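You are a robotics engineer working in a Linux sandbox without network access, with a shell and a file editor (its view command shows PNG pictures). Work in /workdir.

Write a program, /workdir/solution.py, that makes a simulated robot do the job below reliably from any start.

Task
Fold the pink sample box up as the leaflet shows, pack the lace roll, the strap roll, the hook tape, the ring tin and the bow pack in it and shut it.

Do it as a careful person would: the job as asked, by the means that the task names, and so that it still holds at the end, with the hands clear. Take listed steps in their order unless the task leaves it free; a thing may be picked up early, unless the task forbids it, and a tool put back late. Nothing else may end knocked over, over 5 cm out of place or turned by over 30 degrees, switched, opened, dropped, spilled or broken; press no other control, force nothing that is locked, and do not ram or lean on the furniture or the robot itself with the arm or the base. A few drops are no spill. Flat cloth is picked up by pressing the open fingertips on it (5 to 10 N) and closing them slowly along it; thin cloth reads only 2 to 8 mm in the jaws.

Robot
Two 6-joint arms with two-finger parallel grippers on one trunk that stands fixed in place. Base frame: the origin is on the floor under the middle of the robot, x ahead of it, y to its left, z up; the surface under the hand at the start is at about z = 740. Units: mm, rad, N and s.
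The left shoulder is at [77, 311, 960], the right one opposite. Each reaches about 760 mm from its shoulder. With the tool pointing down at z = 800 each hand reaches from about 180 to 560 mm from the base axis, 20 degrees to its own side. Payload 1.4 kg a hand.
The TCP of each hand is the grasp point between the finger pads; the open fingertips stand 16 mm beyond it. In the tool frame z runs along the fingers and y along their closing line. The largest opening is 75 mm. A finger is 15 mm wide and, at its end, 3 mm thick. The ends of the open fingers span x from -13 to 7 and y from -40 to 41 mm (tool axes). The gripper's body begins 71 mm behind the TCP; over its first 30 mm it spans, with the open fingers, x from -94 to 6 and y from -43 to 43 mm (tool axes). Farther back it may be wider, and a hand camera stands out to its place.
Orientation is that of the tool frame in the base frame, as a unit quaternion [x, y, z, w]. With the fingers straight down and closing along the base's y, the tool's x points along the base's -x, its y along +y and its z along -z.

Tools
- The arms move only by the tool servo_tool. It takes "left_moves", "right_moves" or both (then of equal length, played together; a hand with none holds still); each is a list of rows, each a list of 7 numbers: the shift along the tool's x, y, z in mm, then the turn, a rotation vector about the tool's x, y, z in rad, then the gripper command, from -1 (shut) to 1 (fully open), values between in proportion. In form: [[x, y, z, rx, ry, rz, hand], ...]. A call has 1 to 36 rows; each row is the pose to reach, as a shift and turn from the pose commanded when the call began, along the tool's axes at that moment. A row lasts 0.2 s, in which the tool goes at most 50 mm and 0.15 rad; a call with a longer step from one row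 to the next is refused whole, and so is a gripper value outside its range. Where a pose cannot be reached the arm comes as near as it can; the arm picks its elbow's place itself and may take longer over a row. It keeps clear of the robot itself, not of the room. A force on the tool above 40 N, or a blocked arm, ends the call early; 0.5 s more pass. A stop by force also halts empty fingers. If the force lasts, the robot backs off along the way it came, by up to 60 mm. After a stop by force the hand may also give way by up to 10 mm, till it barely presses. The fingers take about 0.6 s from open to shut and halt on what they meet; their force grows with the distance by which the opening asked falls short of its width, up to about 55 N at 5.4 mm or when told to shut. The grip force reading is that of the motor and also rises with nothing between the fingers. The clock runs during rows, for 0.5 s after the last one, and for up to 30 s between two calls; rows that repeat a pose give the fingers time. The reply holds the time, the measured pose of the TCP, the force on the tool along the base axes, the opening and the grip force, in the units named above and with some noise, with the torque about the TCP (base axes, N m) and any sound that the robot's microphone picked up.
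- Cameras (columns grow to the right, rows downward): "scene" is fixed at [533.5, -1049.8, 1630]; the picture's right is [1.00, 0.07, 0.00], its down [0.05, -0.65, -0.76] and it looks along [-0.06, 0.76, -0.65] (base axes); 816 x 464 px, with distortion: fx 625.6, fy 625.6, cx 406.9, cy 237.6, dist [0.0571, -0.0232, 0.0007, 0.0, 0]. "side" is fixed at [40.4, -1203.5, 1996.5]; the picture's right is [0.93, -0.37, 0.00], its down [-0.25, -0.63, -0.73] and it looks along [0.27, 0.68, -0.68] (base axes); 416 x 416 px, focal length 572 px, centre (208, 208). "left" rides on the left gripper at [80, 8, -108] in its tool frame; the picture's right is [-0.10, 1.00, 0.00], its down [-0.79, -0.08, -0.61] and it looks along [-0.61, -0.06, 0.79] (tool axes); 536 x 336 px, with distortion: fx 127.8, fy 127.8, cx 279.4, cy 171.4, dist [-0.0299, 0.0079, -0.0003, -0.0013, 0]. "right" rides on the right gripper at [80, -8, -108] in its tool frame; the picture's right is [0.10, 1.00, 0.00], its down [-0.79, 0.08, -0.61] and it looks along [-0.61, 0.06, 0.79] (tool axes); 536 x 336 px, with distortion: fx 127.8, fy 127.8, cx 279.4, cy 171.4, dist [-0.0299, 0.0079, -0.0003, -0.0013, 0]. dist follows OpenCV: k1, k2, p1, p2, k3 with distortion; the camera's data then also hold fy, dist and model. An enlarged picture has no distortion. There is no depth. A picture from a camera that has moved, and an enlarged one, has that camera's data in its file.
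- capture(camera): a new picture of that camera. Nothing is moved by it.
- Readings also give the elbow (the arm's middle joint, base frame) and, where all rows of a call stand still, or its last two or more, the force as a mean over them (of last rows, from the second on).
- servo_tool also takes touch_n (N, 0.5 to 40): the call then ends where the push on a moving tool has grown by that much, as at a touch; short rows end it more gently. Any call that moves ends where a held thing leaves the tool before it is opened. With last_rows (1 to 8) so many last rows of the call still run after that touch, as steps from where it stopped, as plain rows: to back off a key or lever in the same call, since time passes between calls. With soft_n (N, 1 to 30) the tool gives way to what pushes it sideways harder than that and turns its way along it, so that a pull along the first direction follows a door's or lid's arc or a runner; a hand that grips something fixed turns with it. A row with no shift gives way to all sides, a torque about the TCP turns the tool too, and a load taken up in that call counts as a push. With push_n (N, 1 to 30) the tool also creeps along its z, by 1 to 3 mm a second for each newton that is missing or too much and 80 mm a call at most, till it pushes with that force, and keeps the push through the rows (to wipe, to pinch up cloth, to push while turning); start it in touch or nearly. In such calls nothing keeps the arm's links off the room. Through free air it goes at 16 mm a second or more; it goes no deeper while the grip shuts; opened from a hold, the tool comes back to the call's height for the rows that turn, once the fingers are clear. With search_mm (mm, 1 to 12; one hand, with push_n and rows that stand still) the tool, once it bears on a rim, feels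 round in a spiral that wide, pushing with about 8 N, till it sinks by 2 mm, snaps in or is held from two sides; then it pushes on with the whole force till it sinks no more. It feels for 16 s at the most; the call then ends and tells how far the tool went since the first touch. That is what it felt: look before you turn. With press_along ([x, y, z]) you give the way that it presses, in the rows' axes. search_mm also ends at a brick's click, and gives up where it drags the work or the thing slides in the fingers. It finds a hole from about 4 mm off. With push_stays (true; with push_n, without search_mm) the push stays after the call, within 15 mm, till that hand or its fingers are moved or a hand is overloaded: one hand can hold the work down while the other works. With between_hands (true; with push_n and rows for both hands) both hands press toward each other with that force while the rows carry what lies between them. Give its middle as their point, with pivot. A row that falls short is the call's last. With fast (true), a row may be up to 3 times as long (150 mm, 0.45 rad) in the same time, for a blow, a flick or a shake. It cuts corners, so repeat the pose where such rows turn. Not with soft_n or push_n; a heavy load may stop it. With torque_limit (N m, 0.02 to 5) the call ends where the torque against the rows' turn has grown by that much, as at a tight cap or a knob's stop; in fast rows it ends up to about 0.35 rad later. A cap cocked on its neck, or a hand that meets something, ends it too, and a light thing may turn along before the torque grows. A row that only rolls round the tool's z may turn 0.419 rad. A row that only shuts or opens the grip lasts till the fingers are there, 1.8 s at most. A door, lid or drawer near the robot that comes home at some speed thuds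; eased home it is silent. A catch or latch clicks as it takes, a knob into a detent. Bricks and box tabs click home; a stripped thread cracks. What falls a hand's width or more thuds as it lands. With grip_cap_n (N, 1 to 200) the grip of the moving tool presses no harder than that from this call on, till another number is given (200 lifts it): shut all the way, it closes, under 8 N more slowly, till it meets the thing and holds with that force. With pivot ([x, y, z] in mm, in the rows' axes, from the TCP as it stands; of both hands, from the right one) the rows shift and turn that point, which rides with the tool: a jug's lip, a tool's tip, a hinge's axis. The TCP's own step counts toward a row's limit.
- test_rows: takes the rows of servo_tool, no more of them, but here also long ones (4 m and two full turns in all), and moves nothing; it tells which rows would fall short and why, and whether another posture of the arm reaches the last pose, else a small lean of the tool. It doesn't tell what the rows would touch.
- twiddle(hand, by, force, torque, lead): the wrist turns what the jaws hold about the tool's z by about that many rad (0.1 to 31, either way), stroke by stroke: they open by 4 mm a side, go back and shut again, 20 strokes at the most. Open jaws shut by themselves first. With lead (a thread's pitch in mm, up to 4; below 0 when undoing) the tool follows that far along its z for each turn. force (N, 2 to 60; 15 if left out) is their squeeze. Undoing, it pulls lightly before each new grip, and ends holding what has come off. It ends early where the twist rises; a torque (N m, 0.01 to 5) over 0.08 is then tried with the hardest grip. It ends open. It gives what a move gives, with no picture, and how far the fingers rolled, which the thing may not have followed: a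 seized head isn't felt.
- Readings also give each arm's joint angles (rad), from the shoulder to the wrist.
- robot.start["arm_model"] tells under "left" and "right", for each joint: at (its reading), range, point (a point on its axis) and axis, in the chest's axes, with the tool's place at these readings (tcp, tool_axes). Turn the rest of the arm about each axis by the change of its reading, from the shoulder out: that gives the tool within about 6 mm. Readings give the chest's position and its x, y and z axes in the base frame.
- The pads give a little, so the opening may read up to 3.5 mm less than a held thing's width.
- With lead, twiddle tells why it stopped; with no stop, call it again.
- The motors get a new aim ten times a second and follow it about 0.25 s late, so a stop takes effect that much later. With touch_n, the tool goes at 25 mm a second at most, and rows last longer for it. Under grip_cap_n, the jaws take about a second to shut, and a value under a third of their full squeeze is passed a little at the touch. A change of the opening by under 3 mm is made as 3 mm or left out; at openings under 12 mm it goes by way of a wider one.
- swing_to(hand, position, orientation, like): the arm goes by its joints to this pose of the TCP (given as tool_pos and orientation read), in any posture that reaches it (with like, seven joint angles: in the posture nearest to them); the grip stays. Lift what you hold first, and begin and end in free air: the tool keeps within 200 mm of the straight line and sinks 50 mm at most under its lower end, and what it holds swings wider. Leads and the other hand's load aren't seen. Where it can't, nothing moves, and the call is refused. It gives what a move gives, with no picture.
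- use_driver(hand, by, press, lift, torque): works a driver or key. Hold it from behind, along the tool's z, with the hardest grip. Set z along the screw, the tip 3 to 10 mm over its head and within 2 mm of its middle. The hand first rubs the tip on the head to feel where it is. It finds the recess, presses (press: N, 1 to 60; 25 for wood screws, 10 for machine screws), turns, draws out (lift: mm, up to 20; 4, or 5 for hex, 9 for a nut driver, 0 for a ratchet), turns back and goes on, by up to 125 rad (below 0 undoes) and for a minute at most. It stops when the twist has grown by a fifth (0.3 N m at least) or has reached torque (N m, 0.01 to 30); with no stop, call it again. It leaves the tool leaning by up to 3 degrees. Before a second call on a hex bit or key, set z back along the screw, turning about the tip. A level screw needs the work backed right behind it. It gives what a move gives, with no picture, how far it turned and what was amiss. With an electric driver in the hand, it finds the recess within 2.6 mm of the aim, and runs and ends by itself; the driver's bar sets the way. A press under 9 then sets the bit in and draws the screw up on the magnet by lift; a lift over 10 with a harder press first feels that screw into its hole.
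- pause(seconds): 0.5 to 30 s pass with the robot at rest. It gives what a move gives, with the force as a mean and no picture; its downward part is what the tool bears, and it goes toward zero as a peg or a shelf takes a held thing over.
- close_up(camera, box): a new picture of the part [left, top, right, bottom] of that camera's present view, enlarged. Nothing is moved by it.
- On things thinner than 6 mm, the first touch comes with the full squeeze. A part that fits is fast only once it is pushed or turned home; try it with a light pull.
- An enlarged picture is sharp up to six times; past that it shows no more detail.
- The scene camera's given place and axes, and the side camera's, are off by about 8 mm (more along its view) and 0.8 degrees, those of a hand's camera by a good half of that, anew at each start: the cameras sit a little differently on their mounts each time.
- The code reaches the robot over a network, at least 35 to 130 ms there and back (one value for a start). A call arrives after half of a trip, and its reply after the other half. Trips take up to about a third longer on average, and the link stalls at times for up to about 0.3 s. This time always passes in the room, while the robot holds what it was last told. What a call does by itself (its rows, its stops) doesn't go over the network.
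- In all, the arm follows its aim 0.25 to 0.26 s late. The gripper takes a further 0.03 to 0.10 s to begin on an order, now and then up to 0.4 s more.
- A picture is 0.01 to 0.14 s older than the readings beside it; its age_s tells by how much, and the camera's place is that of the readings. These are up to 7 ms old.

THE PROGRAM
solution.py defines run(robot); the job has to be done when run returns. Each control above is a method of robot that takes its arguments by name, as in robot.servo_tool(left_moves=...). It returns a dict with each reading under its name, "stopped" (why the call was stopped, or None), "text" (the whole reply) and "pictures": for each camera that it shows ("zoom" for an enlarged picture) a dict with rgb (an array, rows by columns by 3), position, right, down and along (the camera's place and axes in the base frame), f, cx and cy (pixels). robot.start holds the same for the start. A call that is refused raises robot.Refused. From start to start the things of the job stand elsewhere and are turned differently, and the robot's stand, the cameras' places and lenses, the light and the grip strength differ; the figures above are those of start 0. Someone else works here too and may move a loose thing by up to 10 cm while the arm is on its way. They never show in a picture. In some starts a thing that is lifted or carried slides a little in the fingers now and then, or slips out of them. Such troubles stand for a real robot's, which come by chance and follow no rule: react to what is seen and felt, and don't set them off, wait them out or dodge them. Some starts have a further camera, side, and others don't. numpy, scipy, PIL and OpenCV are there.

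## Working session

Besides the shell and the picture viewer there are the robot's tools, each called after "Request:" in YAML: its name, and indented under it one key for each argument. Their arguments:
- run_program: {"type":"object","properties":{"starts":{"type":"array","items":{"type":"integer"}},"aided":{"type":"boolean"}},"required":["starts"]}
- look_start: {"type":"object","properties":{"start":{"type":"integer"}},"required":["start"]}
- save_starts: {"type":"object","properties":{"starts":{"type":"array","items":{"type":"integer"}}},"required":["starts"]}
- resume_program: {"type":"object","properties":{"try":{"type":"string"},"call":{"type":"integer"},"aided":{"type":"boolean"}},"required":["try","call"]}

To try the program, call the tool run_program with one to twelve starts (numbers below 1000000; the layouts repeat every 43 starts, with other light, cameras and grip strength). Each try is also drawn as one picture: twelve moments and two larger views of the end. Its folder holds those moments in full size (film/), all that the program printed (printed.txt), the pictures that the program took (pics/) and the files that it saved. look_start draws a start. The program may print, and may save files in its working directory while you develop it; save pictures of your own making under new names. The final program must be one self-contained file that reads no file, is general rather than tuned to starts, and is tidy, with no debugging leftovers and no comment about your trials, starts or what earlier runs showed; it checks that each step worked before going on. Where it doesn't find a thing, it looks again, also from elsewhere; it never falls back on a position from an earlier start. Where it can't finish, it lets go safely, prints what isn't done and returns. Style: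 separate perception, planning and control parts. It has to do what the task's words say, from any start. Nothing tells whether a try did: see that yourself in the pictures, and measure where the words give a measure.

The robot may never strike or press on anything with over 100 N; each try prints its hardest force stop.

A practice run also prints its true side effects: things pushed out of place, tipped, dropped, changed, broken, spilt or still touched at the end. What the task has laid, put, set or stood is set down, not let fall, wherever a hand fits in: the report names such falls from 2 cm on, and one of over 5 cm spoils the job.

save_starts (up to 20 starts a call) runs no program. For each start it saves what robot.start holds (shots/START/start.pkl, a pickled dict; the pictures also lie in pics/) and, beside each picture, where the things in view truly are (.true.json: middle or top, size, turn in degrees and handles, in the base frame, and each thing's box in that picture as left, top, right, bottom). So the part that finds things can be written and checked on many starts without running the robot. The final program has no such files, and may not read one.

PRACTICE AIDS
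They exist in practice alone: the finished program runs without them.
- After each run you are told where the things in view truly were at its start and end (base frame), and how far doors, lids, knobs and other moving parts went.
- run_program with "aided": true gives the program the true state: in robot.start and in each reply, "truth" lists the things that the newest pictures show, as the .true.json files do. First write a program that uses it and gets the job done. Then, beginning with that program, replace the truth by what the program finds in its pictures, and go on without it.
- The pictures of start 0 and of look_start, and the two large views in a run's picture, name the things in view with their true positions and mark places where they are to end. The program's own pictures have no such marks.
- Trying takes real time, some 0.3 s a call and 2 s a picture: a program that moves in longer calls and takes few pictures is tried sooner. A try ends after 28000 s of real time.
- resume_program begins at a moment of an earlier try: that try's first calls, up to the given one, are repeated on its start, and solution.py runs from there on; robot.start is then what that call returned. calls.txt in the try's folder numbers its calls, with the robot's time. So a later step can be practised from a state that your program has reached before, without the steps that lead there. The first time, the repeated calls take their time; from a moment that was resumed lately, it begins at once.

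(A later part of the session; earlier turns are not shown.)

```bash
cd /workdir; cat n/c_see.py | tail -n +301
```

```text
    template = with_rim(cast_rays(carton, view.camera[:3, 3], rays)[0] >= 0, 5)
    grid = plane_grid(np.arange(150, 760, cell), np.arange(-450, 520, cell), height)
    scores, found = np.nan_to_num(2 * view.from_above(view.pink, grid) - 1), []
    for turn in turns:
        response = match(scores, cv2.warpAffine(template, cv2.getRotationMatrix2D((55, 55), turn, 1), template.shape))
        found.append((response.max(), turn, response.argmax()))
    places = {}
    for _, turn, index in sorted(found, reverse=True):
        if len(places) < 3 and all(abs(wrapped((turn - other) * DEG)) > 15 * DEG for other in places):
            places[turn] = shifted(about(Z, middle, turn * DEG) @ carton.place, (grid.reshape(-1, 3)[index] - middle) * [1, 1, 0])
    return list(places.values())


# ---------------------------------------------------------------------------
# Perception: the things to pack, the table and the leaflet
# ---------------------------------------------------------------------------

def likeness(view, thing, grid):
    """For points at the height of a thing's top: from -1 to 1, how much they look like it."""
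    chroma = view.from_above(view.chroma, grid)
    if thing.name in COLOURS:
        apart = {name: length(chroma - colour) for name, colour in COLOURS.items()}
        own = apart.pop(thing.name)
        rest = np.min(list(apart.values()), 0)
        return np.clip(3 * (rest - own) / (rest + own), -1, 1)
    brightness = view.from_above(view.brightness, grid)
    filled = np.where(np.isnan(brightness), np.median(view.brightness[view.free > 0]), brightness)
    size = 2 * int(60 / (grid[1, 0, 0] - grid[0, 0, 0])) + 1
    darkness = cv2.medianBlur(np.uint8(40 * filled), size) / 40 - brightness
    return np.clip(np.minimum(darkness - 0.28, 0.3 - length(chroma)) / 0.12, -1, 1)


def silhouette(thing, place, eye, cell):
    """A template of the thing's outline, as seen from the eye and drawn at the height of its top."""
    half, top = int((thing.radius + 45) / cell), apply(place, Z * thing.height)
    rays = thing.corners(place) - eye
    points = (eye + rays * (top[2] - eye[2]) / rays[:, 2:] - top)[:, 1::-1] / cell + half
    shape = np.zeros((2 * half + 1,) * 2, np.uint8)
    cv2.fillConvexPoly(shape, cv2.convexHull(np.int32(16 * points)), 1, shift=4)
    core = cv2.distanceTransform(shape, cv2.DIST_L2, 3) > 9 / cell
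    return with_rim(shape, int(round(6 / cell))) - core


def find_thing(view, thing, xs, ys, floor):
    """How well (up to 1) the best match within these ranges fits, and the thing's place there."""
    place, yaws = level(np.mean(xs), np.mean(ys), floor, 0), np.arange(0, 180, 10) * DEG
    eye = place[:3, 3] + Z * 1e4
    for cell in (3, 1):
        margin = thing.radius + 40
        grid = plane_grid(np.arange(xs[0] - margin, xs[1] + margin, cell), np.arange(ys[0] - margin, ys[1] + margin, cell),
                          floor + thing.height)
        scores, inner = np.nan_to_num(likeness(view, thing, grid)).astype(np.float32), slice(int(margin / cell), -int(margin / cell))
        found = []
        for yaw in [0] if thing.is_round else yaws:
            response = match(scores, silhouette(thing, level(*place[:3, 3], yaw), eye, cell))[inner, inner]
            found.append((response.max(), yaw, *grid[inner, inner].reshape(-1, 3)[response.argmax(), :2]))
        score, yaw, x, y = max(found)
        place, eye = level(x, y, floor, yaw), view.camera[:3, 3]
        xs, ys, yaws = (x - 18, x + 18), (y - 18, y + 18), yaw + np.arange(-14, 15, 2) * DEG
    return score, place


def strongest_step(views, grid):
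    """The index along a grid's first axis at which the picture changes across all of its second: the table's rim."""
    steps = []
    for view in views:
        colours = view.from_above(np.dstack([view.brightness, view.chroma]), grid)
        colours[view.from_above(view.pink, grid) > 0.5] = np.nan
        steps.append(length(colours[4:] - colours[:-4]))
    steps = np.ma.masked_invalid(np.hstack(steps))
    profile = np.where(steps.count(1) > 20, np.ma.median(steps, 1).filled(0), 0)
    if profile.max() < 0.1:
        return None
    first = np.argmax(profile > max(0.09, 0.4 * profile.max()))
    return first + int(profile[first:first + 4].argmax()) + 2


def find_table(views, room, middle):
    """The table's near edge and its two ends, searched outward from a point on it."""
    xs = np.arange(middle[0] - 40, 60, -2)
    index = strongest_step(views, plane_grid(xs, np.arange(-380, 420, 8), room.height))
    if index is None:
        return False
    room.near_edge, ends = xs[index], []
    for sign in (-1, 1):
        ys = sign * np.arange(380, 860, 3)
        index = strongest_step(views, plane_grid(room.near_edge + np.arange(20, 380, 6), ys, room.height).swapaxes(0, 1))
        ends.append(ys[index or 0])
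    room.ends = tuple(ends)
    return True


def find_leaflet(views, room):
    """The foot of the white board at the back of the table."""
    xs, ys = room.near_edge + np.arange(200, 560, 3), np.arange(-420, 480, 3)
    votes = []
    for view in views:
        grid = plane_grid(xs, ys, room.height)
        brightness = view.from_above(view.brightness, grid)
        table = brightness[:35][view.from_above(view.pink, grid)[:35] < 0.2]
        if len(table) > 300:
            votes.append(np.nan_to_num(np.sign(brightness - np.median(table) - 0.33)))
    white = cv2.morphologyEx(np.uint8(np.sum(votes + [np.zeros((len(xs), len(ys)))], 0) > 0), cv2.MORPH_CLOSE, np.ones((3, 3)))
    _, labels, stats, _ = cv2.connectedComponentsWithStats(white)
    if len(stats) < 2 or stats[1:, cv2.CC_STAT_AREA].max() < 600:
        return False
    board = labels == 1 + stats[1:, cv2.CC_STAT_AREA].argmax()
    first = np.where(board.any(0), xs[board.argmax(0)], np.inf)
    room.leaflet_foot = np.sort(first)[20]
    columns = ys[first < room.leaflet_foot + 45]
    room.leaflet_span = columns.min(), columns.max()
    return True


# ---------------------------------------------------------------------------
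# Perception: the arms' calibration on the flat blank
# ---------------------------------------------------------------------------

class Calibration:
    """Finds how each arm truly stands: its mount, its joints' offsets and flex, and its camera's seat."""

    SPREADS = np.r_[[0.012] * 3, [0.045] * 3, [0.008] * 3, [3.5] * 3, [0.006] * 3, [3] * 3, 0.3 * LINK_FLEX + 1e-5]
    SCATTER = np.diag(np.r_[[0.2 * DEG] * 3, [0.5] * 3] ** 2)       # what this model leaves unexplained

    def __init__(self, arms, height):
        self.arms, self.height = arms, height
        self.values = np.zeros(len(self.SPREADS) * len(arms) + 1)
        self.sightings, self.places, self.doubted = [], [], True

    def add(self, fit):
        """Take in one sighting of the blank. Two running that disagree with the rest mean that it has been moved."""
        view, place = fit.view, fit.carton.place
        whiten = np.linalg.inv(np.linalg.cholesky(fit.covariance[:6, :6] + self.SCATTER))
        sighting = [view, inverse(place) @ view.camera, whiten, len(self.places) - 1]
        self.sightings.append(sighting)
        before = self.values, self.places
        misses = self.solve() if self.places else None
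        if misses is not None and misses.max() < 7:
            self.doubted = False
            return
        self.values, self.places = before
        if self.doubted:
            self.places = self.places + [[*place[:2, 3], yaw_of(place)]]
            sighting[3] += 1
        else:
            self.sightings.pop(int(misses.argmax()))
        self.doubted = not self.doubted
        self.solve()

    def set(self, values):
        for arm, x in zip(self.arms, values[:-1].reshape(len(self.arms), -1) * self.SPREADS):
            arm.offsets, arm.eye, arm.mount, arm.flex = x[:6], twist(x[6:12]), twist(x[12:18]), LINK_FLEX + x[18:]
            arm.mount[:3, 3] += arm.kin.origin - arm.mount[:3, :3] @ arm.kin.origin

    def misses(self, values, places):
        self.set(values)
        blanks = [level(x, y, self.height + 10 * values[-1], yaw) for x, y, yaw in places]
        rows = np.zeros((len(self.sightings), 6))
        for arm in self.arms:
            mine = [i for i, sighting in enumerate(self.sightings) if sighting[0].arm is arm]
            if mine:
                views, cameras, whiten, epochs = zip(*(self.sightings[i] for i in mine))
                seen = np.array([blanks[epoch] for epoch in epochs]) @ cameras @ inverse(views[0].seat @ arm.eye)
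                tools = arm.pose_at(np.array([view.q for view in views]))
                miss = np.c_[rotvec(tools[:, :3, :3] @ np.swapaxes(seen[:, :3, :3], 1, 2)), tools[:, :3, 3] - seen[:, :3, 3]]
                rows[mine] = np.einsum("nij,nj->ni", whiten, miss)
        return rows

    def solve(self):
        """Fit all sightings; gives each one's miss, in standard deviations."""
        count, scale = len(self.values), np.array([10, 10, 0.03])

        def residuals(x):
            return np.r_[self.misses(x[:count], x[count:].reshape(-1, 3) * scale).ravel(), x[:count]]

        x = least_squares(residuals, np.r_[self.values, np.ravel(self.places / scale)], method="lm", xtol=1e-4, ftol=1e-4).x
        self.values, self.places = x[:count], list(x[count:].reshape(-1, 3) * scale)
        self.miss = length(self.misses(self.values, self.places))
        return self.miss

    @property
    def blank(self):
        x, y, yaw = self.places[-1]
        return level(x, y, self.height + 10 * self.values[-1], yaw)


# ---------------------------------------------------------------------------
# Perception: what the robot believes, kept up to date by looking
# ---------------------------------------------------------------------------

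class Eyes:
    def __init__(self, rig):
        self.rig, self.room, self.carton = rig, Room(), None
        self.cameras = {arm: Camera(rig.robot.start["pictures"][arm.side], arm) for arm in rig.arms}
        self.calibration = Calibration(rig.arms, self.room.height)
        self.spreads = np.full(len(NAMES), 0.6)         # how uncertain each fold is

    def shoot(self, arm, points=None):
        """A view from the hand at rest: the whole of it, or enlarged around some points."""
        camera, other = self.cameras[arm].put(arm.true()), self.rig.other(arm)
        box = [0, 0, *camera.shape[::-1]] if points is None else camera.box_around(points)
        for _ in range(3):
            before = arm.q
            picture = self.rig.call("close_up", camera=arm.side, box=box)["pictures"]["zoom"]
            if np.abs(arm.q - before).max() < 0.0015:
                break
        view = View(picture, arm)
        view.cover_balls(other.kin.balls(other.kin.solve(other.true())[0], BODY_BALLS))
        for part in gripper_parts(other.width):
            view.cover(apply(other.true(), part), 5)
        return view

    def sight_blank(self, view):
        """Find the flat blank in a view and calibrate the arm on it."""
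        doubt = np.r_[[3 * DEG] * 3, [15] * 3, [0.05] * len(NAMES)]
        guess = self.carton or Carton(level(430, 60, self.room.height, 0))
        fits = [Fit(view, guess, doubt, view.tool[:3, 3]).refine()] if self.carton else []
        if not (fits and fits[0].clean):
            turns = range(-40, 41, 4) if self.carton else range(0, 360, 4)
            fits += [Fit(view, Carton(place), doubt, view.tool[:3, 3]).refine()
                     for place in likely_places(view, guess, self.room.height, turns)]
        fit = max(fits, key=lambda fit: fit.score)
        if fit.good:
            self.calibration.add(fit)
            self.carton = Carton(self.calibration.blank)
            self.room.height = self.carton.place[2, 3]
        return fit.good

    def expect(self, folds, spread):
        """These folds should now be about so."""
        self.carton = self.carton.folded(folds)
        self.spreads[[NAMES.index(name) for name in folds]] = spread

    def track(self, view, drift):
        """Fit the carton to a view; it may have shifted by about `drift`. False if it is not found there."""
        view, place = view.without(self.room.things), self.carton.place
        prior = self.carton.placed(level(*place[:2, 3], self.room.height, yaw_of(place)))
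        doubt = np.r_[0.4 * DEG, 0.4 * DEG, drift * DEG / 3, drift, drift, 1.2, self.spreads]

        def fits_near(prior):
            starts = [prior.folded({name: prior.folds[name] + step * spread}) for name, spread in zip(NAMES, self.spreads)
                      for step in (-2, -1, 1, 2) if spread > 6]
            return [Fit(view, prior, doubt, prior.place[:3, 3], start, wide_search) for start in [prior] + starts
                    for wide_search in (False, True)[:1 + (start is prior or drift > 5)]]

        fit = max(fits_near(prior), key=lambda fit: fit.score).refine()
        if not fit.clean:
            doubt[2:5] = 3 * DEG, 10, 10
            moved = [max(fits_near(fit.carton.placed(place)), key=lambda fit: fit.score).refine()
                     for place in likely_places(view, fit.carton.placed(prior.place), self.room.height, range(-30, 31, 5))[:2]]
            fit = max([fit] + moved, key=lambda other: other.score + 8 * (other is fit))
        self.fit = fit
        if fit.good:
            self.carton = fit.carton
            touched = np.abs(list(self.carton.folds.values())) > 4
            self.spreads = np.hypot(np.sqrt(np.diag(fit.covariance)[6:]), np.where(touched, 1.2, 0.3))
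        return fit.good

    def spot(self, view, thing, reach=None):
        """Look for a thing: within `reach` of where it was, or all over the table."""
        room = self.room
        xs, ys = (room.near_edge + 15, room.near_edge + 560), (room.ends[0] + 15, room.ends[1] - 15)
        if reach:
            x, y = thing.place[:2, 3]
            xs, ys = (max(xs[0], x - reach), x + reach), (y - reach, y + reach)
        others = [other for other in room.things if other is not thing and not (reach and other.place is not None
                                                                               and length(other.place[:3, 3] - thing.place[:3, 3]) < 40)]
        return find_thing(view.without(others if thing.name not in COLOURS else []), thing, xs, ys, room.height)

    def survey(self, views):
        """Find the table, the leaflet and the things in some wide views. True if nothing is missing."""
        views = [view.renew() for view in views]
        if not (find_table(views, self.room, self.carton.place[:3, 3]) and find_leaflet(views, self.room)):
            return False
        for thing in sorted(self.room.things, key=lambda thing: thing.name not in COLOURS):
            score, place = max((self.spot(view, thing) for view in views), key=lambda found: found[0])
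            thing.place, thing.score = place if score > 0.45 else None, score
        return all(thing.place is not None for thing in self.room.things)
```

```bash
cd /workdir; cat n/e_plan.py
```

```text
# ---------------------------------------------------------------------------
# Planning: the choice among hand poses, and ways between them
# ---------------------------------------------------------------------------

MAX_LEAD = 135          # how far a command may lie beyond the tool before the arm counts as blocked
UNFIT = 10              # a cost from which on a move is not made


def trunk_gap(balls):
    """Distance of a hand from the trunk and the plate that carries the shoulders."""
    hand = balls[..., :len(GUARD_BALLS) + 2, :]
    return np.min(length(np.maximum(np.abs(hand[..., :3] - [30, 0, 620]) - [120, 420, 305], 0)) - hand[..., 3], -1)


def mutual_gap(first, second):
    """The least distance from each set of balls in `first` (..., ball, 4) to the set `second`."""
    a, b = first[..., :3], second[:, :3]
    squares = np.sum(a * a, -1)[..., None] + np.sum(b * b, -1) - 2 * a @ b.T
    return np.min(np.min(np.sqrt(np.maximum(squares, 0)) - second[:, 3], -1) - first[..., 3], -1)


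def shortfall(value, enough, least):
    """0 from `enough` up, 1 at `least`, and steeply more below that."""
    lack = np.maximum(0.0, (enough - value) / (enough - least))
    return lack ** 2 + 10 * lack * (lack > 1)


def arms_flaw(first, second):
    return 2 * shortfall(mutual_gap(first, second), 50, 12)


class Stage:
    """An aim, the box as it is at that moment, and the panels that the fingers may touch."""

    def __init__(self, aim, carton, touching=(), width=None):
        self.aim, self.carton, self.touching = aim, carton, touching
        self.width = aim.width if width is None else width


class Sketch:
    """Stages as arrays, with how near each brings the hand to the card."""

    def __init__(self, stages):
        self.tools, self.tips, self.forces = (np.array([getattr(s.aim, key) for s in stages]) for key in ("tool", "tip", "force"))
        self.frames = np.array([stage.carton.frames for stage in stages])
        self.hands = hand_balls([stage.width for stage in stages])
        balls = np.concatenate([carry(self.tools[:, None], self.hands[..., :3]), self.hands[..., 3:]], -1)
        gaps, fingers = card_gaps(self.frames, balls), len(FINGER_BALLS)
        touched = np.array([[name in stage.touching for name in NAMES] for stage in stages])
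        self.card = np.maximum(shortfall(gaps[..., fingers:].min((1, 2)), 20, 2),
                               shortfall((gaps[..., :fingers].min(2) + 1000 * touched).min(1), 8, 1))


class Need:
    """The variants of a move for one hand, and perhaps of a helping move for the other, in one state of the box."""

    def __init__(self, carton, moves, helpers=()):
        self.place = carton.place
        self.moves, self.helpers = (self.sketched(group, carton) for group in (moves, helpers))

    @staticmethod
    def sketched(moves, carton):
        groups = {arm: list(group) for arm, group in itertools.groupby(moves, lambda move: move.arm)}
        return {arm: (group, Sketch([stage for move in group for stage in move.stages(carton)])) for arm, group in groups.items()}


def parking(arm):
    return pose(frame([0.25, 0, -1], x=-X), [250, 420 * arm.sign, 970])


def lookouts(arm):
    """Poses from which the hand's camera overlooks the table."""
    return [pose(frame([lean, 0, -1], x=-X), [x, y * arm.sign, z])
            for x, y, z, lean in ((300, 210, 1030, 0.1), (400, 320, 1010, 0.5), (390, 90, 990, 0.3))]


class Planner:
    FLAWS = "reach", "lead", "card", "table", "support", "furniture", "things", "trunk", "arms"

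    def __init__(self, room, arms):
        self.room, self.arms = room, arms

    def other(self, arm):
        return self.arms[arm is self.arms[0]]

    @staticmethod
    def envelope(arm):
        """The arm's guard envelope where it is, and where it is commanded to be."""
        return arm.kin.balls(np.array([arm.q, arm.wanted]), GUARD_BALLS).reshape(-1, 4)

    def flaws(self, arm, sketch, other=None, spare=(), motion=np.eye(4)):
        """For each stage (moved along with the box) a row of its FLAWS, and the arm's guard envelope there."""
        room, fingers, links = self.room, len(FINGER_BALLS), len(LINK_BALLS)
        tools, forces = motion @ sketch.tools, sketch.forces @ motion[:3, :3].T
        rest, margin = arm.joints(tools)
        flaws, guards = np.zeros((len(tools), len(self.FLAWS))), np.zeros((len(tools), 2 * (len(GUARD_BALLS) + links), 4))
        flaws[:, 0] = shortfall(margin, 0.3, 0.02)
        some = margin > -0.02
        if some.any():
            tools, forces, tips, rest = tools[some], forces[some], sketch.tips[some], rest[some]
            ordered = arm.pushing(rest, tips, forces)[0]
            lead = length(arm.kin.forward(ordered)[:, :3, 3] - arm.kin.forward(rest)[:, :3, 3])
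            balls = arm.kin.balls(arm.kin.solve(tools)[0], sketch.hands[some])
            envelopes = [arm.kin.balls(q, GUARD_BALLS) for q in (rest, ordered)]
            guards[some] = np.concatenate(envelopes, 1)
            flaws[some, 1:] = np.stack([
                1.5 * shortfall(-lead, -70, -MAX_LEAD) + shortfall(arm.kin.margin(ordered), 0.1, 0.01) * (lead > 1),
                sketch.card[some] + shortfall(card_gaps(motion @ sketch.frames[some], balls[:, -links:]).min((1, 2)), 20, 2),
                shortfall(np.min(balls[:, fingers:, 2] - balls[:, fingers:, 3], 1) - room.height, 25, 6),
                shortfall(carry(tools, tips)[:, 0] - room.near_edge, 25, 8) * (forces[:, 2] < -8),
                shortfall(np.minimum(room.leaflet_gaps(balls), room.shelf_gaps(balls)).min(1), 30, 8),
                shortfall(room.thing_gaps(balls, spare).min(1), 12, 2),
                shortfall(np.minimum(*map(trunk_gap, envelopes)), 45, 15),
                0 * lead if other is None else arms_flaw(guards[some], other)], 1)
        return flaws, guards

    def rate(self, arm, moves, sketch, *more):
        """(cost, move, guard envelope, flaws) for the variants of a move, cheapest first."""
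        flaws, guards = self.flaws(arm, sketch, *more)
        worst = flaws.reshape(len(moves), -1, len(self.FLAWS)).max(1)
        return sorted(((move.dislike + row.sum(), move, swept, row)
                       for move, row, swept in zip(moves, worst, guards.reshape(len(moves), -1, 4))), key=lambda entry: entry[0])

    def alone(self, need, spare=(), motion=np.eye(4)):
        """The variants of a move for one hand, rated with the other one parked."""
        rated = []
        for arm, group in need.moves.items():
            idle = self.other(arm)
            rated += self.rate(arm, *group, idle.kin.balls(idle.joints(parking(idle))[0], GUARD_BALLS), spare, motion)
        return sorted(rated, key=lambda entry: entry[0])

    def meet(self, need, spare=(), place=None):
        """The least cost at which a need is met (with the box at another place), and the move and helper for it."""
        motion = np.eye(4) if place is None else place @ inverse(need.place)
        if not need.helpers:
            return *self.alone(need, spare, motion)[0][:2], None
        best = UNFIT, None, None
        for arm, group in need.moves.items():
            moves = [entry for entry in self.rate(arm, *group, None, spare, motion) if entry[0] < best[0]]
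            if moves:
                helpers = self.rate(self.other(arm), *need.helpers[self.other(arm)], None, spare, motion)[:200]
                costs, guards = (np.array([entry[k] for entry in helpers]) for k in (0, 2))
                for cost, move, swept, _ in moves:
                    count = np.searchsorted(costs, best[0] - cost)
                    totals = cost + costs[:count] + arms_flaw(guards[:count], swept)
                    if count and totals.min() < best[0]:
                        best = totals.min(), move, helpers[totals.argmin()][1]
        return best

    # -- where to work on the box --

    def sweep(self, carton, place):
        """The box on its way to a place."""
        return [carton.placed(between(carton.place, place, share)) for share in np.linspace(0, 1, 7)]

    def berth(self, centres, radius, sweep):
        """How much room things at these places have to spare beside the box, on its way and at its end."""
        balls = np.c_[centres[:, :2], np.full(len(centres), self.room.height + 10), np.full(len(centres), radius)]
        gaps = card_gaps(np.array([carton.frames for carton in sweep]), balls).min(1)
        return np.minimum(gaps[1:].min(0) - 14, gaps[-1] - 40)

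    def in_the_way(self, sweep):
        return [thing for thing in self.room.things if self.berth(thing.place[None, :3, 3], thing.radius, sweep)[0] < 0]

    def overhang(self, place):
        return self.room.near_edge - Carton(place).corners("base")[:, 0].min()

    def best_place(self, carton, needs, on_table, may_turn):
        """Where the first need is met and, as far as can be, the later ones; the things that are in the way there."""
        x, y, yaw = *carton.place[:2, 3], yaw_of(carton.place)
        side = 1 if np.cos(yaw) < 0 else -1
        yaws = (90 + side * (90 + np.arange(-40, 41, 10))) * DEG if may_turn else [yaw]
        places = [level(x, side * y, self.room.height, yaw) for x in range(350, 531, 20) for y in (0, 40, 80, 130) for yaw in yaws]
        candidates = []
        for place in [carton.place] + places:
            sweep = self.sweep(carton, place)
            rims = np.array([np.c_[edge_points(step), np.zeros(len(EDGES))] for step in sweep])
            gaps = self.room.leaflet_gaps(rims).min(1)
            effort = 0 if place is carton.place else 0.8 + length(place[:2, 3] - [x, y]) / 300 + abs(wrapped(yaw_of(place) - yaw)) / 2
            if effort and (gaps[-1] < 20 or gaps.min() < min(15, gaps[0] - 1) or place[0, 3] < self.room.near_edge + 70):
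                continue
            if not (on_table and self.overhang(place) > (-12 if effort else 0)):
                things = self.in_the_way(sweep)
                candidates.append((effort + 0.4 * len(things), place, things))
        best = np.inf, None, None
        for cost, place, things in sorted(candidates, key=lambda candidate: candidate[0]):
            for index, need in enumerate(needs):
                if cost < best[0]:
                    more = self.meet(need, things, place)[0]
                    cost += 0.6 * min(more, 3.5) if index else 1.5 * more if more < UNFIT else np.inf
            if cost < best[0]:
                best = cost, place, things
        return best[1:]

    # -- ways through the air --

    def raised(self, arm, tool, height):
        """Joints within reach that have the fingertips about this high over the table, or higher."""
        lift = max(0, self.room.height + height - apply(tool, TIP)[2])
        return np.clip(arm.joints(shifted(tool, Z * lift))[0], arm.kin.range[:, 0] + 0.03, arm.kin.range[:, 1] - 0.03)

    def ways(self, arm, start, goal, height):
        """Joint waypoints from over one pose to over another, each way with its dislike."""
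        first, last = self.raised(arm, start, height), self.raised(arm, goal, height)
        yield 0, [first, last]
        middle = arm.pose_at((first + last) / 2)
        aside = cross(Z, unit(goal[:3, 3] - start[:3, 3] + 1e-3 * Y))
        for shift in (90, -90, 170, -170):
            yield abs(shift) / 600, [first, self.raised(arm, shifted(middle, aside * shift), height), last]
        yield 0.2, [first, np.r_[first[:5], last[5]], last]
        yield 0.3, [first, np.r_[last[:5], first[5]], last]
        yield 0.5, [first] + [np.r_[q[0], -0.1, 1.3, 1.2, np.pi / 2, q[5]] for q in (first, last)] + [last]

    def route(self, arm, goal, carton, load=None):
        """The best way to over a pose, clear of the box, the room and the other arm. A load is carried low."""
        best, least, other = None, np.inf, self.envelope(self.other(arm))
        rim = None if load is None else apply(inverse(arm.aim.tool), load.corners())
        for height in (85, 130, 200, 270) if load is None else (25, 50, 70, 130, 180, 225):
            for cost, way in self.ways(arm, arm.aim.tool, goal, height):
                cost += height / (500 if load is None else 150)
                if cost > least:
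                    continue
                tools = arm.pose_at(np.vstack([np.linspace(a, b, 3 + int(25 * np.abs(b - a).max())) for a, b in zip(way, way[1:])]))
                stages = [Stage(Aim(tool), carton, width=75 if load is None else arm.width) for tool in tools]
                cost += self.flaws(arm, Sketch(stages), other, [load])[0].max(0)[1:].sum()
                low = carry(tools, TIP)[:, 2].min() - self.room.height
                if load is None:
                    cost += shortfall(low, 70, 45)
                else:
                    balls = np.pad(carry(tools[:, None], rim), ((0, 0), (0, 0), (0, 1)))
                    gap = min(card_gaps(carton.frames, balls).min(), self.room.thing_gaps(balls, [load]).min(),
                              self.room.leaflet_gaps(balls).min(), balls[..., 2].min() - self.room.height)
                    cost += shortfall(gap, 16, 8) + 1.5 * (balls[..., 0].mean(1).min() < self.room.near_edge + 5)
                if cost < least:
                    best, least = way, cost
        return best, least

    def sighting_poses(self, camera, blank, count):
        """Varied poses from which a hand's camera sees much of the blank's outline, the highest first."""
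        arm, random, tools = camera.arm, np.random.default_rng(0), []
        for _ in range(900):
            down = -Z + np.r_[random.uniform(-0.65, 0.65, 2), 0]
            point = [random.uniform(300, 560), arm.sign * random.uniform(-100, 280), self.room.height + random.uniform(75, 150)]
            tool = aim_tip(frame(down, x=heading(random.uniform(-np.pi, np.pi))), np.array(point)).tool
            if camera.put(tool).in_clear_field(edge_points(blank)).mean() > 0.4:
                tools.append(tool)
        flaws = self.flaws(arm, Sketch([Stage(Aim(tool), blank, width=75) for tool in tools]), self.envelope(self.other(arm)))[0]
        tools = np.array(tools)[flaws.sum(1) < 0.1]
        joints, chosen = arm.joints(tools)[0], [int(tools[:, 2, 3].argmax())]
        apart = length((joints[:, None] - joints) * [1.5, 1.5, 1.5, 1, 1, 0.4])
        while len(chosen) < count:
            chosen.append(int(apart[chosen].min(0).argmax()))
        order = [chosen.pop(0)]
        while chosen:
            order.append(chosen.pop(int(apart[order[-1], chosen].argmin())))
        return tools[order]
```

```bash
cd /workdir; cat n/e_moves.py
```

```text
# ---------------------------------------------------------------------------
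# Planning: the moves, each in many variants. A move has an arm, a dislike,
# and stages by which it is judged.
# ---------------------------------------------------------------------------

def crease_of(carton, name, along=0.0):
    """A point of a panel's crease, and the way out from it while the panel lies flat."""
    panel = PANELS[name]
    T = carton.frame(panel.parent)
    return apply(T, panel.crease + panel.axis * (panel.edge @ panel.axis + along)), T[:3, :3] @ panel.out


def peak_for(rest):
    """How far a crease has to be bent so that it springs back to this angle."""
    return rest / 0.66 + 14


class Straddle:
    """One hand across a crease: one finger stands on the parent panel, the other lifts the edge."""

    TILT = 32
    LEANS = -12, -6, 0, 6, 12

    def __init__(self, arm, name, side, lean, along, press=22):
        self.arm, self.name, self.side, self.lean, self.along = arm, name, side, lean, along
        self.effort = 1.3 if name == "lid flap" else 1.08 if "wing" in name else 1      # short, wide panels are stiffer
        self.press = press * self.effort
        self.panels = (name, "inner wall") if name == "wall top" else (name,)
        self.depth = sum(PANELS[panel].depth for panel in self.panels)
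        self.dislike = abs(lean) / 60 + (lean / 24) ** 2 + abs(along) / 300 + (22 - press) / 8

    def rest(self, carton):
        return sum(carton.folds[panel] for panel in self.panels)

    def axes(self, out, tilt):
        return frame(out * sind(tilt) - Z * cosd(tilt), y=(out * cosd(tilt) + Z * sind(tilt)) * self.side) \
            @ rot(self.lean * DEG * Y)

    def stand(self, carton, tilt, inset, height, width, press=0, ask=None):
        """The inner fingertip `inset` inside the crease and `height` over the card."""
        crease, out = crease_of(carton, self.name, self.along)
        axes = self.axes(out, tilt)
        tip = np.array([5 * np.clip(-10 * axes[2, 0], -1, 1), -self.side * width / 2, 16])
        return aim_tip(axes, crease - out * inset + Z * (CARD / 2 + height), ask, -Z * press, tip)

    def clasp(self, carton, angle, radius, ask=None):
        """The fingers flat on both faces of the panel, their tips `radius` from the crease."""
        crease, out = crease_of(carton, self.name, self.along)
        return aim_tip(self.axes(out, angle - 90), crease + radius * (out * cosd(angle) + Z * sind(angle)), ask)

    def inset(self, rest):
        return min(68 - self.depth * cosd(rest), 0.7 * self.depth)

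    def span(self, rest, tilt):
        """The opening at which the edge stays where it met the outer finger."""
        inset = self.inset(rest)
        rise = min(0.85, (max(0, self.depth * sind(rest) - 2) + inset * sind(tilt)) / self.depth)
        return self.depth * np.sqrt(1 - rise ** 2) + inset * cosd(tilt)

    def opening(self, inset, angle):
        """The opening at which the fully tilted hand has the panel at this angle."""
        beyond = (angle - 90 - self.TILT) * DEG
        if beyond < 0:
            return inset * cosd(self.TILT) - self.depth * np.sin(beyond) + CARD / 2
        return inset * (cosd(self.TILT) - sind(self.TILT) * np.tan(beyond)) + CARD / 2 / np.cos(beyond)

    def stances(self, carton, inset, steps):
        touch = self.panels + (PANELS[self.name].parent,)
        return [Stage(self.stand(carton, tilt, inset, 0, width, self.press), carton, touch, width) for tilt, width in steps]

    def stages(self, carton):
        return self.stances(carton, self.inset(self.rest(carton)), ((-2, 75), (self.TILT, 45), (self.TILT, 25)))

    @classmethod
    def need(cls, arms, carton, name):
        reach = 25 if "wing" in name or name == "wall top" else 56
        return Need(carton, [cls(arm, name, side, lean, along * reach, press) for arm in arms for side in (1, -1)
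                             for lean in cls.LEANS for along in (-1, -0.5, 0, 0.5, 1) for press in (22, 19.5)])


class Overfold(Straddle):
    """The same grip from farther inside: the outer fingertip passes over the crease and presses the panel down."""

    LEANS = -24, -16, -8, 0, 8, 16, 24

    def inset(self, rest=None):
        return 48 if "wing" in self.name else 52

    def stages(self, carton):
        return self.stances(carton, self.inset(), ((10, 75), (self.TILT, 28)))


class Clasp:
    """A standing panel between the fingers: to draw the box to a place by it, or to bend it back."""

    def __init__(self, grip, ends):
        self.arm, self.grip, self.ends = grip.arm, grip, ends
        self.dislike = abs(grip.lean) / 60 + abs(grip.along) / 150

    def aim(self, carton, height=0, ask=None):
        return shifted_aim(self.grip.clasp(carton, carton.folds[self.grip.name], 17, ask), Z * height)

    def stages(self, carton):
        return [Stage(self.aim(state), state, (self.grip.name,), 30) for state in self.ends]

    @classmethod
    def need(cls, arms, names, states):
        return Need(states[0], [cls(Straddle(arm, name, side, lean, along), states) for arm in arms for name in names
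                                for side in (1, -1) for lean in range(-30, 31, 10) for along in (-30, 0, 30)])


class Hold:
    """Fingertips pressed on a panel that lies on the table: both if the hand stands level, else shut."""

    def __init__(self, arm, spot, turn, lean, press, tilt=0, places=()):
        self.arm, self.spot, self.turn, self.lean, self.tilt, self.press = arm, spot, turn, lean, tilt, press
        self.width, self.places = 0 if tilt else 60, places
        self.dislike = np.hypot(lean, tilt) / 60 + 0.2 * bool(tilt)

    def aim(self, carton, height=0, pressing=False):
        axes = carton.place[:3, :3] @ frame(-Z, x=heading(self.turn * DEG)) @ rot([self.tilt * DEG, self.lean * DEG, 0])
        tip = np.array([5 * np.clip(-10 * axes[2, 0], -1, 1), -3 * np.sign(axes[2, 1]) * bool(self.tilt), 16])
        return aim_tip(axes, apply(carton.place, [*self.spot, CARD + height]), self.width, -Z * self.press * pressing, tip)

    def stages(self, carton):
        flat = [name for name in ("base", "front wall", "wall top", "inner wall", "back wall", "lid") if abs(carton.folds[name]) < 10]
        return [Stage(self.aim(state, 0, True), state, flat) for state in [carton] + [carton.placed(p) for p in self.places]]

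    @classmethod
    def options(cls, arms, spots, press, tilts=(0,), places=()):
        return [cls(arm, spot, turn, lean, press, tilt, places) for arm in arms for spot in spots for turn in range(0, 360, 30)
                for lean in (-24, -12, 0, 12, 24) for tilt in tilts]


def roles(arms, carton, direction):
    """The arm on the side to which this direction of the box points, and the other one."""
    return arms[::-1] if (carton.place[:3, :3] @ direction)[1] < 0 else arms


class Roll:
    """An ear taken from above between the fingers and turned about its crease."""

    def __init__(self, arm, name, side, lean, first):
        self.arm, self.name, self.side, self.lean, self.first = arm, name, side, lean, first
        self.last = 154 if "back" in name else 143
        self.dislike = abs(lean) / 50 + (first / 40 if first < 30 else 0)

    def aim(self, carton, angle, height=0, ask=None):
        panel = PANELS[self.name]
        T = carton.folded({self.name: angle, panel.parent: 88 if angle > 30 else 94}).frame(self.name)
        up = X * np.sign(panel.edge[0])
        axes = frame(-up, x=panel.out * self.side) @ rot(self.lean * DEG * Y)
        point = panel.crease + up * 125 + panel.out * (34 + 6 * self.side)
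        return aim_tip(T[:3, :3] @ axes, apply(T, point) + Z * height, ask)

    def stages(self, carton):
        touch = (self.name, PANELS[self.name].parent)
        return [Stage(self.aim(carton, a), carton.folded({self.name: a}), touch, 20) for a in (self.first, self.last, 70)]

    @classmethod
    def need(cls, arms, carton, name):
        rest = carton.folds[name]
        rolls = [cls(arm, name, side, lean, first) for arm in arms for side in (1, -1) for lean in range(-24, 25, 8)
                 for first in ((0, 10, 20) if rest < 15 else (rest,))]
        spots = [(x, y) for x in (-40, 40) for y in (-150, -110, -40, 40, 160, 240)]
        return Need(carton, rolls, Hold.options(arms, spots, 12))


class RollOver:
    """The leading fingertip lifts the front strip by its edge, stands the wall up and rolls the rest in."""

    # inset from the crease, height, tilt, opening, push inward, push down, wall's fold, fold of the two top creases
    LIFT = [(-108, 4, -25, 0, 0, 0, 0, 25), (-95, 3, -25, 0, 0, 0, 0, 25), (-81, 3, -25, 0, 3, 0, 0, 28),
            (-76, 13, -25, 0, 4, -1.5, 4, 36), (-68, 24, -25, 0, 4, -2, 10, 40), (-48, 46, -25, 0, 4.5, -1.5, 30, 45),
            (-33, 57, -25, 0, 4.5, 0, 45, 45), (-18, 63, -25, 0, 4.5, 1, 60, 45), (0, 65, -25, 0, 5, 2.5, 75, 45),
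            (18, 62, -24, 0, 5, 4, 90, 52)]
    ROLL = [(24, 58, -20, 44, 1.5, 7, 90, 66), (25, 47, -18, 44, 1, 10, 90, 95), (23, 41, -12, 28, 0, 10, 90, 112),
            (21, 27, -5, 25, 0, 9, 90, 140), (20, 12, 0, 23, 0, 5, 90, 160), (20, 8, 0, 23, 0, 3, 90, 160)]
    PANELS = "front wall", "wall top", "inner wall", "left front ear", "right front ear"

    def __init__(self, arm, side, lean, along):
        self.arm, self.grip = arm, Straddle(arm, "front wall", side, lean, along)
        self.dislike = self.grip.dislike + abs(along) / 100

    def aim(self, carton, step, ask=None):
        inset, height, tilt, width, inward, down = step[:6]
        aim = self.grip.stand(carton, tilt, inset, height - CARD, width, ask=width if ask is None else ask)
        aim.force = inward * carton.place[:3, 1] - down * Z
        return aim

    def stages(self, carton):
        return [Stage(self.aim(carton, step), carton.folded({"front wall": step[6], "wall top": step[7] / 2, "inner wall": step[7] / 2}),
                      self.PANELS) for step in self.LIFT[2::3] + self.LIFT[-1:]]

    @classmethod
    def need(cls, arms, carton):
        arm, helper = roles(arms, carton, -Y)
        return Need(carton, [cls(arm, side, lean, along) for side in (1, -1) for lean in range(-24, 25, 8) for along in (-20, 0, 20)],
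                    Hold.options([helper], list(itertools.product((-20, 0, 20), (20, 35))), 20, (-25, 0, 25)))


class WingLift:
    """A standing wing lightly between the fingers, in which it may swivel, carried up along the lid's arc."""

    TOP = 56

    def __init__(self, arm, name, side, lean, follow):
        self.arm, self.follow = arm, follow
        self.grip = Straddle(arm, name, side, lean, 20 * PANELS[name].axis[1])
        self.dislike = abs(lean) / 60 + (1 - follow) / 2

    @staticmethod
    def raised(carton, angle):
        return carton.folded({"back wall": 0.75 * angle, "lid": 0.25 * angle})

    def aim(self, carton, angle, ask=None):
        flat = self.raised(carton, 0)
        clasp = self.grip.clasp(flat, carton.folds[self.grip.name], 15)
        T = self.raised(carton, angle).frame("lid")
        tool = T @ inverse(flat.frame("lid")) @ clasp.tool
        swivel = about(carton.place[:3, 0], apply(tool, [0, 0, 6]), -(1 - self.follow) * angle * DEG)
        return Aim(swivel @ tool, ask, T[:3, 2] * min(1.5, angle / 25))

    def stages(self, carton):
        return [Stage(self.aim(carton, a), self.raised(carton, a), (self.grip.name,), 20) for a in (0, self.TOP / 2, self.TOP)]

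    @classmethod
    def need(cls, arms, carton):
        arm, helper = roles(arms, carton, Y)
        return Need(carton, [cls(arm, name, side, lean, follow) for name in ("right lid wing", "left lid wing") for side in (1, -1)
                             for lean in (-20, -10, 0, 10, 20) for follow in (0.2, 0.5, 0.8)],
                    Hold.options([helper], list(itertools.product((-30, 0, 30), (10, 40))), 12, (-20, 0, 20)))


class LidPush:
    """Fingertips under the lid's front corner, then on its outer face ever nearer to the hinge."""

    # back wall's fold, lid's fold, the tip's distance from the hinge (0: under the corner), tilt, push, extra push down
    RAISE = [(10, 2, 0, -30, 0.3, 0), (23, 6, 0, -30, 0.8, 0), (35, 8, 0, -30, 1, 0), (48, 11, 131, -30, 1.3, 0),
             (65, 12, 122, -30, 1.5, 0.3), (80, 12, 92, -30, 2, 1), (90, 13, 62, -30, 3, 1.5), (90, 22, 48, -28, 4, 1.5)]
    SHUT = [(90, 40, 48, -30, 3.5, 1), (90, 54, 49, -32, 3, 0)]

    def __init__(self, arm, side, lean, along, shutting):
        self.arm, self.grip = arm, Straddle(arm, "back wall", side, lean, along)
        self.steps, self.width = (self.RAISE + self.SHUT, 36) if shutting else (self.RAISE, 0)
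        self.dislike = abs(lean) / 60 + abs(along) / 100

    @staticmethod
    def state(carton, step):
        return carton.folded({"back wall": step[0], "lid": step[1]})

    def aim(self, carton, step):
        distance, tilt, push, down = step[2:]
        T, out, lid = self.state(carton, step).frame("lid"), carton.place[:3, 1], PANELS["lid"]
        point = apply(T, [self.grip.along, lid.crease[1] + (distance or lid.depth), 0])
        if not distance:
            point = point + 22 * (out * sind(tilt) - Z * cosd(tilt))
        tip = [0, -(self.width / 2 + 3) * self.grip.side, 16]
        return aim_tip(self.grip.axes(out, tilt), point, self.width, push * T[:3, 2] - down * Z, tip)

    def stance(self, carton, lid, press, brace=0):
        """Both fingertips on the lid: the rear one, near the hinge, holds the box; the front one sets the lid's angle."""
        point = apply(self.state(carton, (90, lid)).frame("lid"), [self.grip.along, PANELS["lid"].crease[1] + 9, 0])
        force = -press * Z - brace * carton.place[:3, 1]
        return aim_tip(self.grip.axes(carton.place[:3, 1], lid - 90), point, 36, force, [0, 19.5 * self.grip.side, 16])

    def from_rest(self, carton):
        """The steps from where the lid rests now."""
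        wall, lid = carton.folds["back wall"], carton.folds["lid"]
        first = (wall, lid, 0 if wall + lid < 60 else 131, -30, 0, 0)
        return [first] + [step for step in self.steps if step[0] + step[1] > wall + lid + 8]

    def stages(self, carton):
        steps, touch = self.from_rest(carton), ("lid", "lid flap", "back wall")
        stages = [Stage(self.aim(carton, step), self.state(carton, step), touch) for step in steps[::-2] + steps[:1]]
        if self.width:
            stages.append(Stage(self.stance(carton, 92, 22), self.state(carton, (90, 90)), NAMES))
        return stages

    @classmethod
    def need(cls, arms, carton, shutting):
        arm, helper = roles(arms, carton, Y)
        variants = list(itertools.product((1, -1), range(-24, 25, 8), (-1, 0, 1)))
        helpers = [Tuck(helper, side, lean, 30 * along) for side, lean, along in variants] if shutting else \
            Hold.options([helper], list(itertools.product((-20, 0, 20), (-20, 0))), 16, (-25, 0, 25))
        return Need(carton, [cls(arm, side, lean, 25 * along, shutting) for side, lean, along in variants], helpers)


class Tuck:
    """Shut fingers that first bear on the front wall's top, then push the flap in behind it."""

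    def __init__(self, arm, side, lean, along):
        self.arm, self.roll = arm, RollOver(arm, side, lean, along)
        self.dislike = self.roll.dislike

    def aim(self, carton, height=0, pressing=False):
        return self.roll.aim(carton, (3, 48 + height, -22, 0, 3 * pressing, 13 * pressing))

    def push(self, carton, lid, flap, force=0, away=0):
        T, grip = carton.folded({"back wall": 90, "lid": lid, "lid flap": flap}).frame("lid flap"), self.roll.grip
        point = apply(T, [-grip.along, PANELS["lid flap"].crease[1] + 25, -away])
        return aim_tip(grip.axes(-carton.place[:3, 1], -38), point, 0, force * carton.place[:3, 1], [0, -3 * grip.side, 16])

    def stages(self, carton):
        touch = RollOver.PANELS + ("lid flap",)
        return [Stage(aim, carton, touch) for aim in (self.aim(carton, 0, True), self.push(carton, 77, 102, 5))]


class Grasp:
    """The fingers round a thing that stands at some place: to pick it up there, or to set it down."""

    def __init__(self, arm, thing, place, turn, lean, play, dislike=0):
        self.arm, self.thing, self.place, self.turn, self.lean = arm, thing, place, turn, lean
        self.span = thing.size[int(turn % 180 == 0)]
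        self.width = min(75, self.span + play)
        self.kind = arm, lean, self.span        # what has to stay the same while the thing is held
        self.dislike = dislike + abs(lean) / 80 + 0.5 * (self.span > 56) + 0.3 * (10 < play < 20)

    def aim(self, height=0, ask=None, place=None):
        place = self.place if place is None else place
        axes = place[:3, :3] @ frame(-Z, x=heading(self.turn * DEG)) @ rot(self.lean * DEG * Y)
        return aim_tip(axes, place[:3, 3] + Z * (10.5 + 6 * abs(sind(self.lean)) + height), ask, tip=np.array([-1, 0, 9]))

    def stages(self, carton):
        return [Stage(self.aim(height), carton, ("base",), self.width) for height in (0, 14, 55)]

    @classmethod
    def need(cls, arms, carton, thing, places, plays):
        """For places given with their dislikes."""
        return Need(carton, [cls(arm, thing, place, turn, lean, play, dislike) for arm in arms for place, dislike in places
                             for turn in range(0, 360, 22 if thing.is_round else 90) for lean in range(-36, 25, 12) for play in plays])


def slots(carton, thing, packed, anywhere):
    """Free places in the box, each with its dislike: the four corners first, then the middle."""
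    spots = [(x, 2 + y, 0) for x in (-56, 56) for y in (-34, 34)] + [(0, 2, 0 if len(packed) == 4 else 1.5)]
    if anywhere:
        spots = [(x, 2 + y, 1.5 - np.hypot(x, y) / 60) for x in range(-60, 61, 20) for y in range(-36, 37, 18)]
    places = [(carton.place @ level(x, y, CARD, 0), dislike) for x, y, dislike in spots]
    return [(place, dislike) for place, dislike in places
            if all(other.gaps(np.pad(thing.corners(place), ((0, 0), (0, 1)))).min() > 4
                   and length(other.place[:2, 3] - place[:2, 3]) > 40 for other in packed)]


def free_spots(planner, thing, sweep):
    """Places on the table for a thing, out of the box's way and within easy reach, each with its dislike."""
    room = planner.room
    spots = plane_grid(np.arange(max(room.near_edge + 55, 260), 650, 30), np.arange(room.ends[0] + 55, room.ends[1] - 60, 30),
                       room.height).reshape(-1, 3)
    balls = np.c_[spots, np.full(len(spots), thing.radius)]
    berth = planner.berth(spots, thing.radius, sweep)
    free = (berth > 8) & (room.thing_gaps(balls, [thing]) > 32) & (room.leaflet_gaps(balls) > 70)
    stretch = np.hypot(spots[:, 0] - 60, np.abs(spots[:, 1]) - 300)
    dislikes = length(spots - thing.place[:3, 3]) / 400 + np.maximum(0, 70 - berth) / 60 + np.maximum(0, stretch - 440) / 100
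    return [(level(*spots[i], yaw), dislikes[i]) for i in np.flatnonzero(free)[np.argsort(dislikes[free])[:8]]
            for yaw in ([0] if thing.is_round else np.arange(4) * np.pi / 4)]
```

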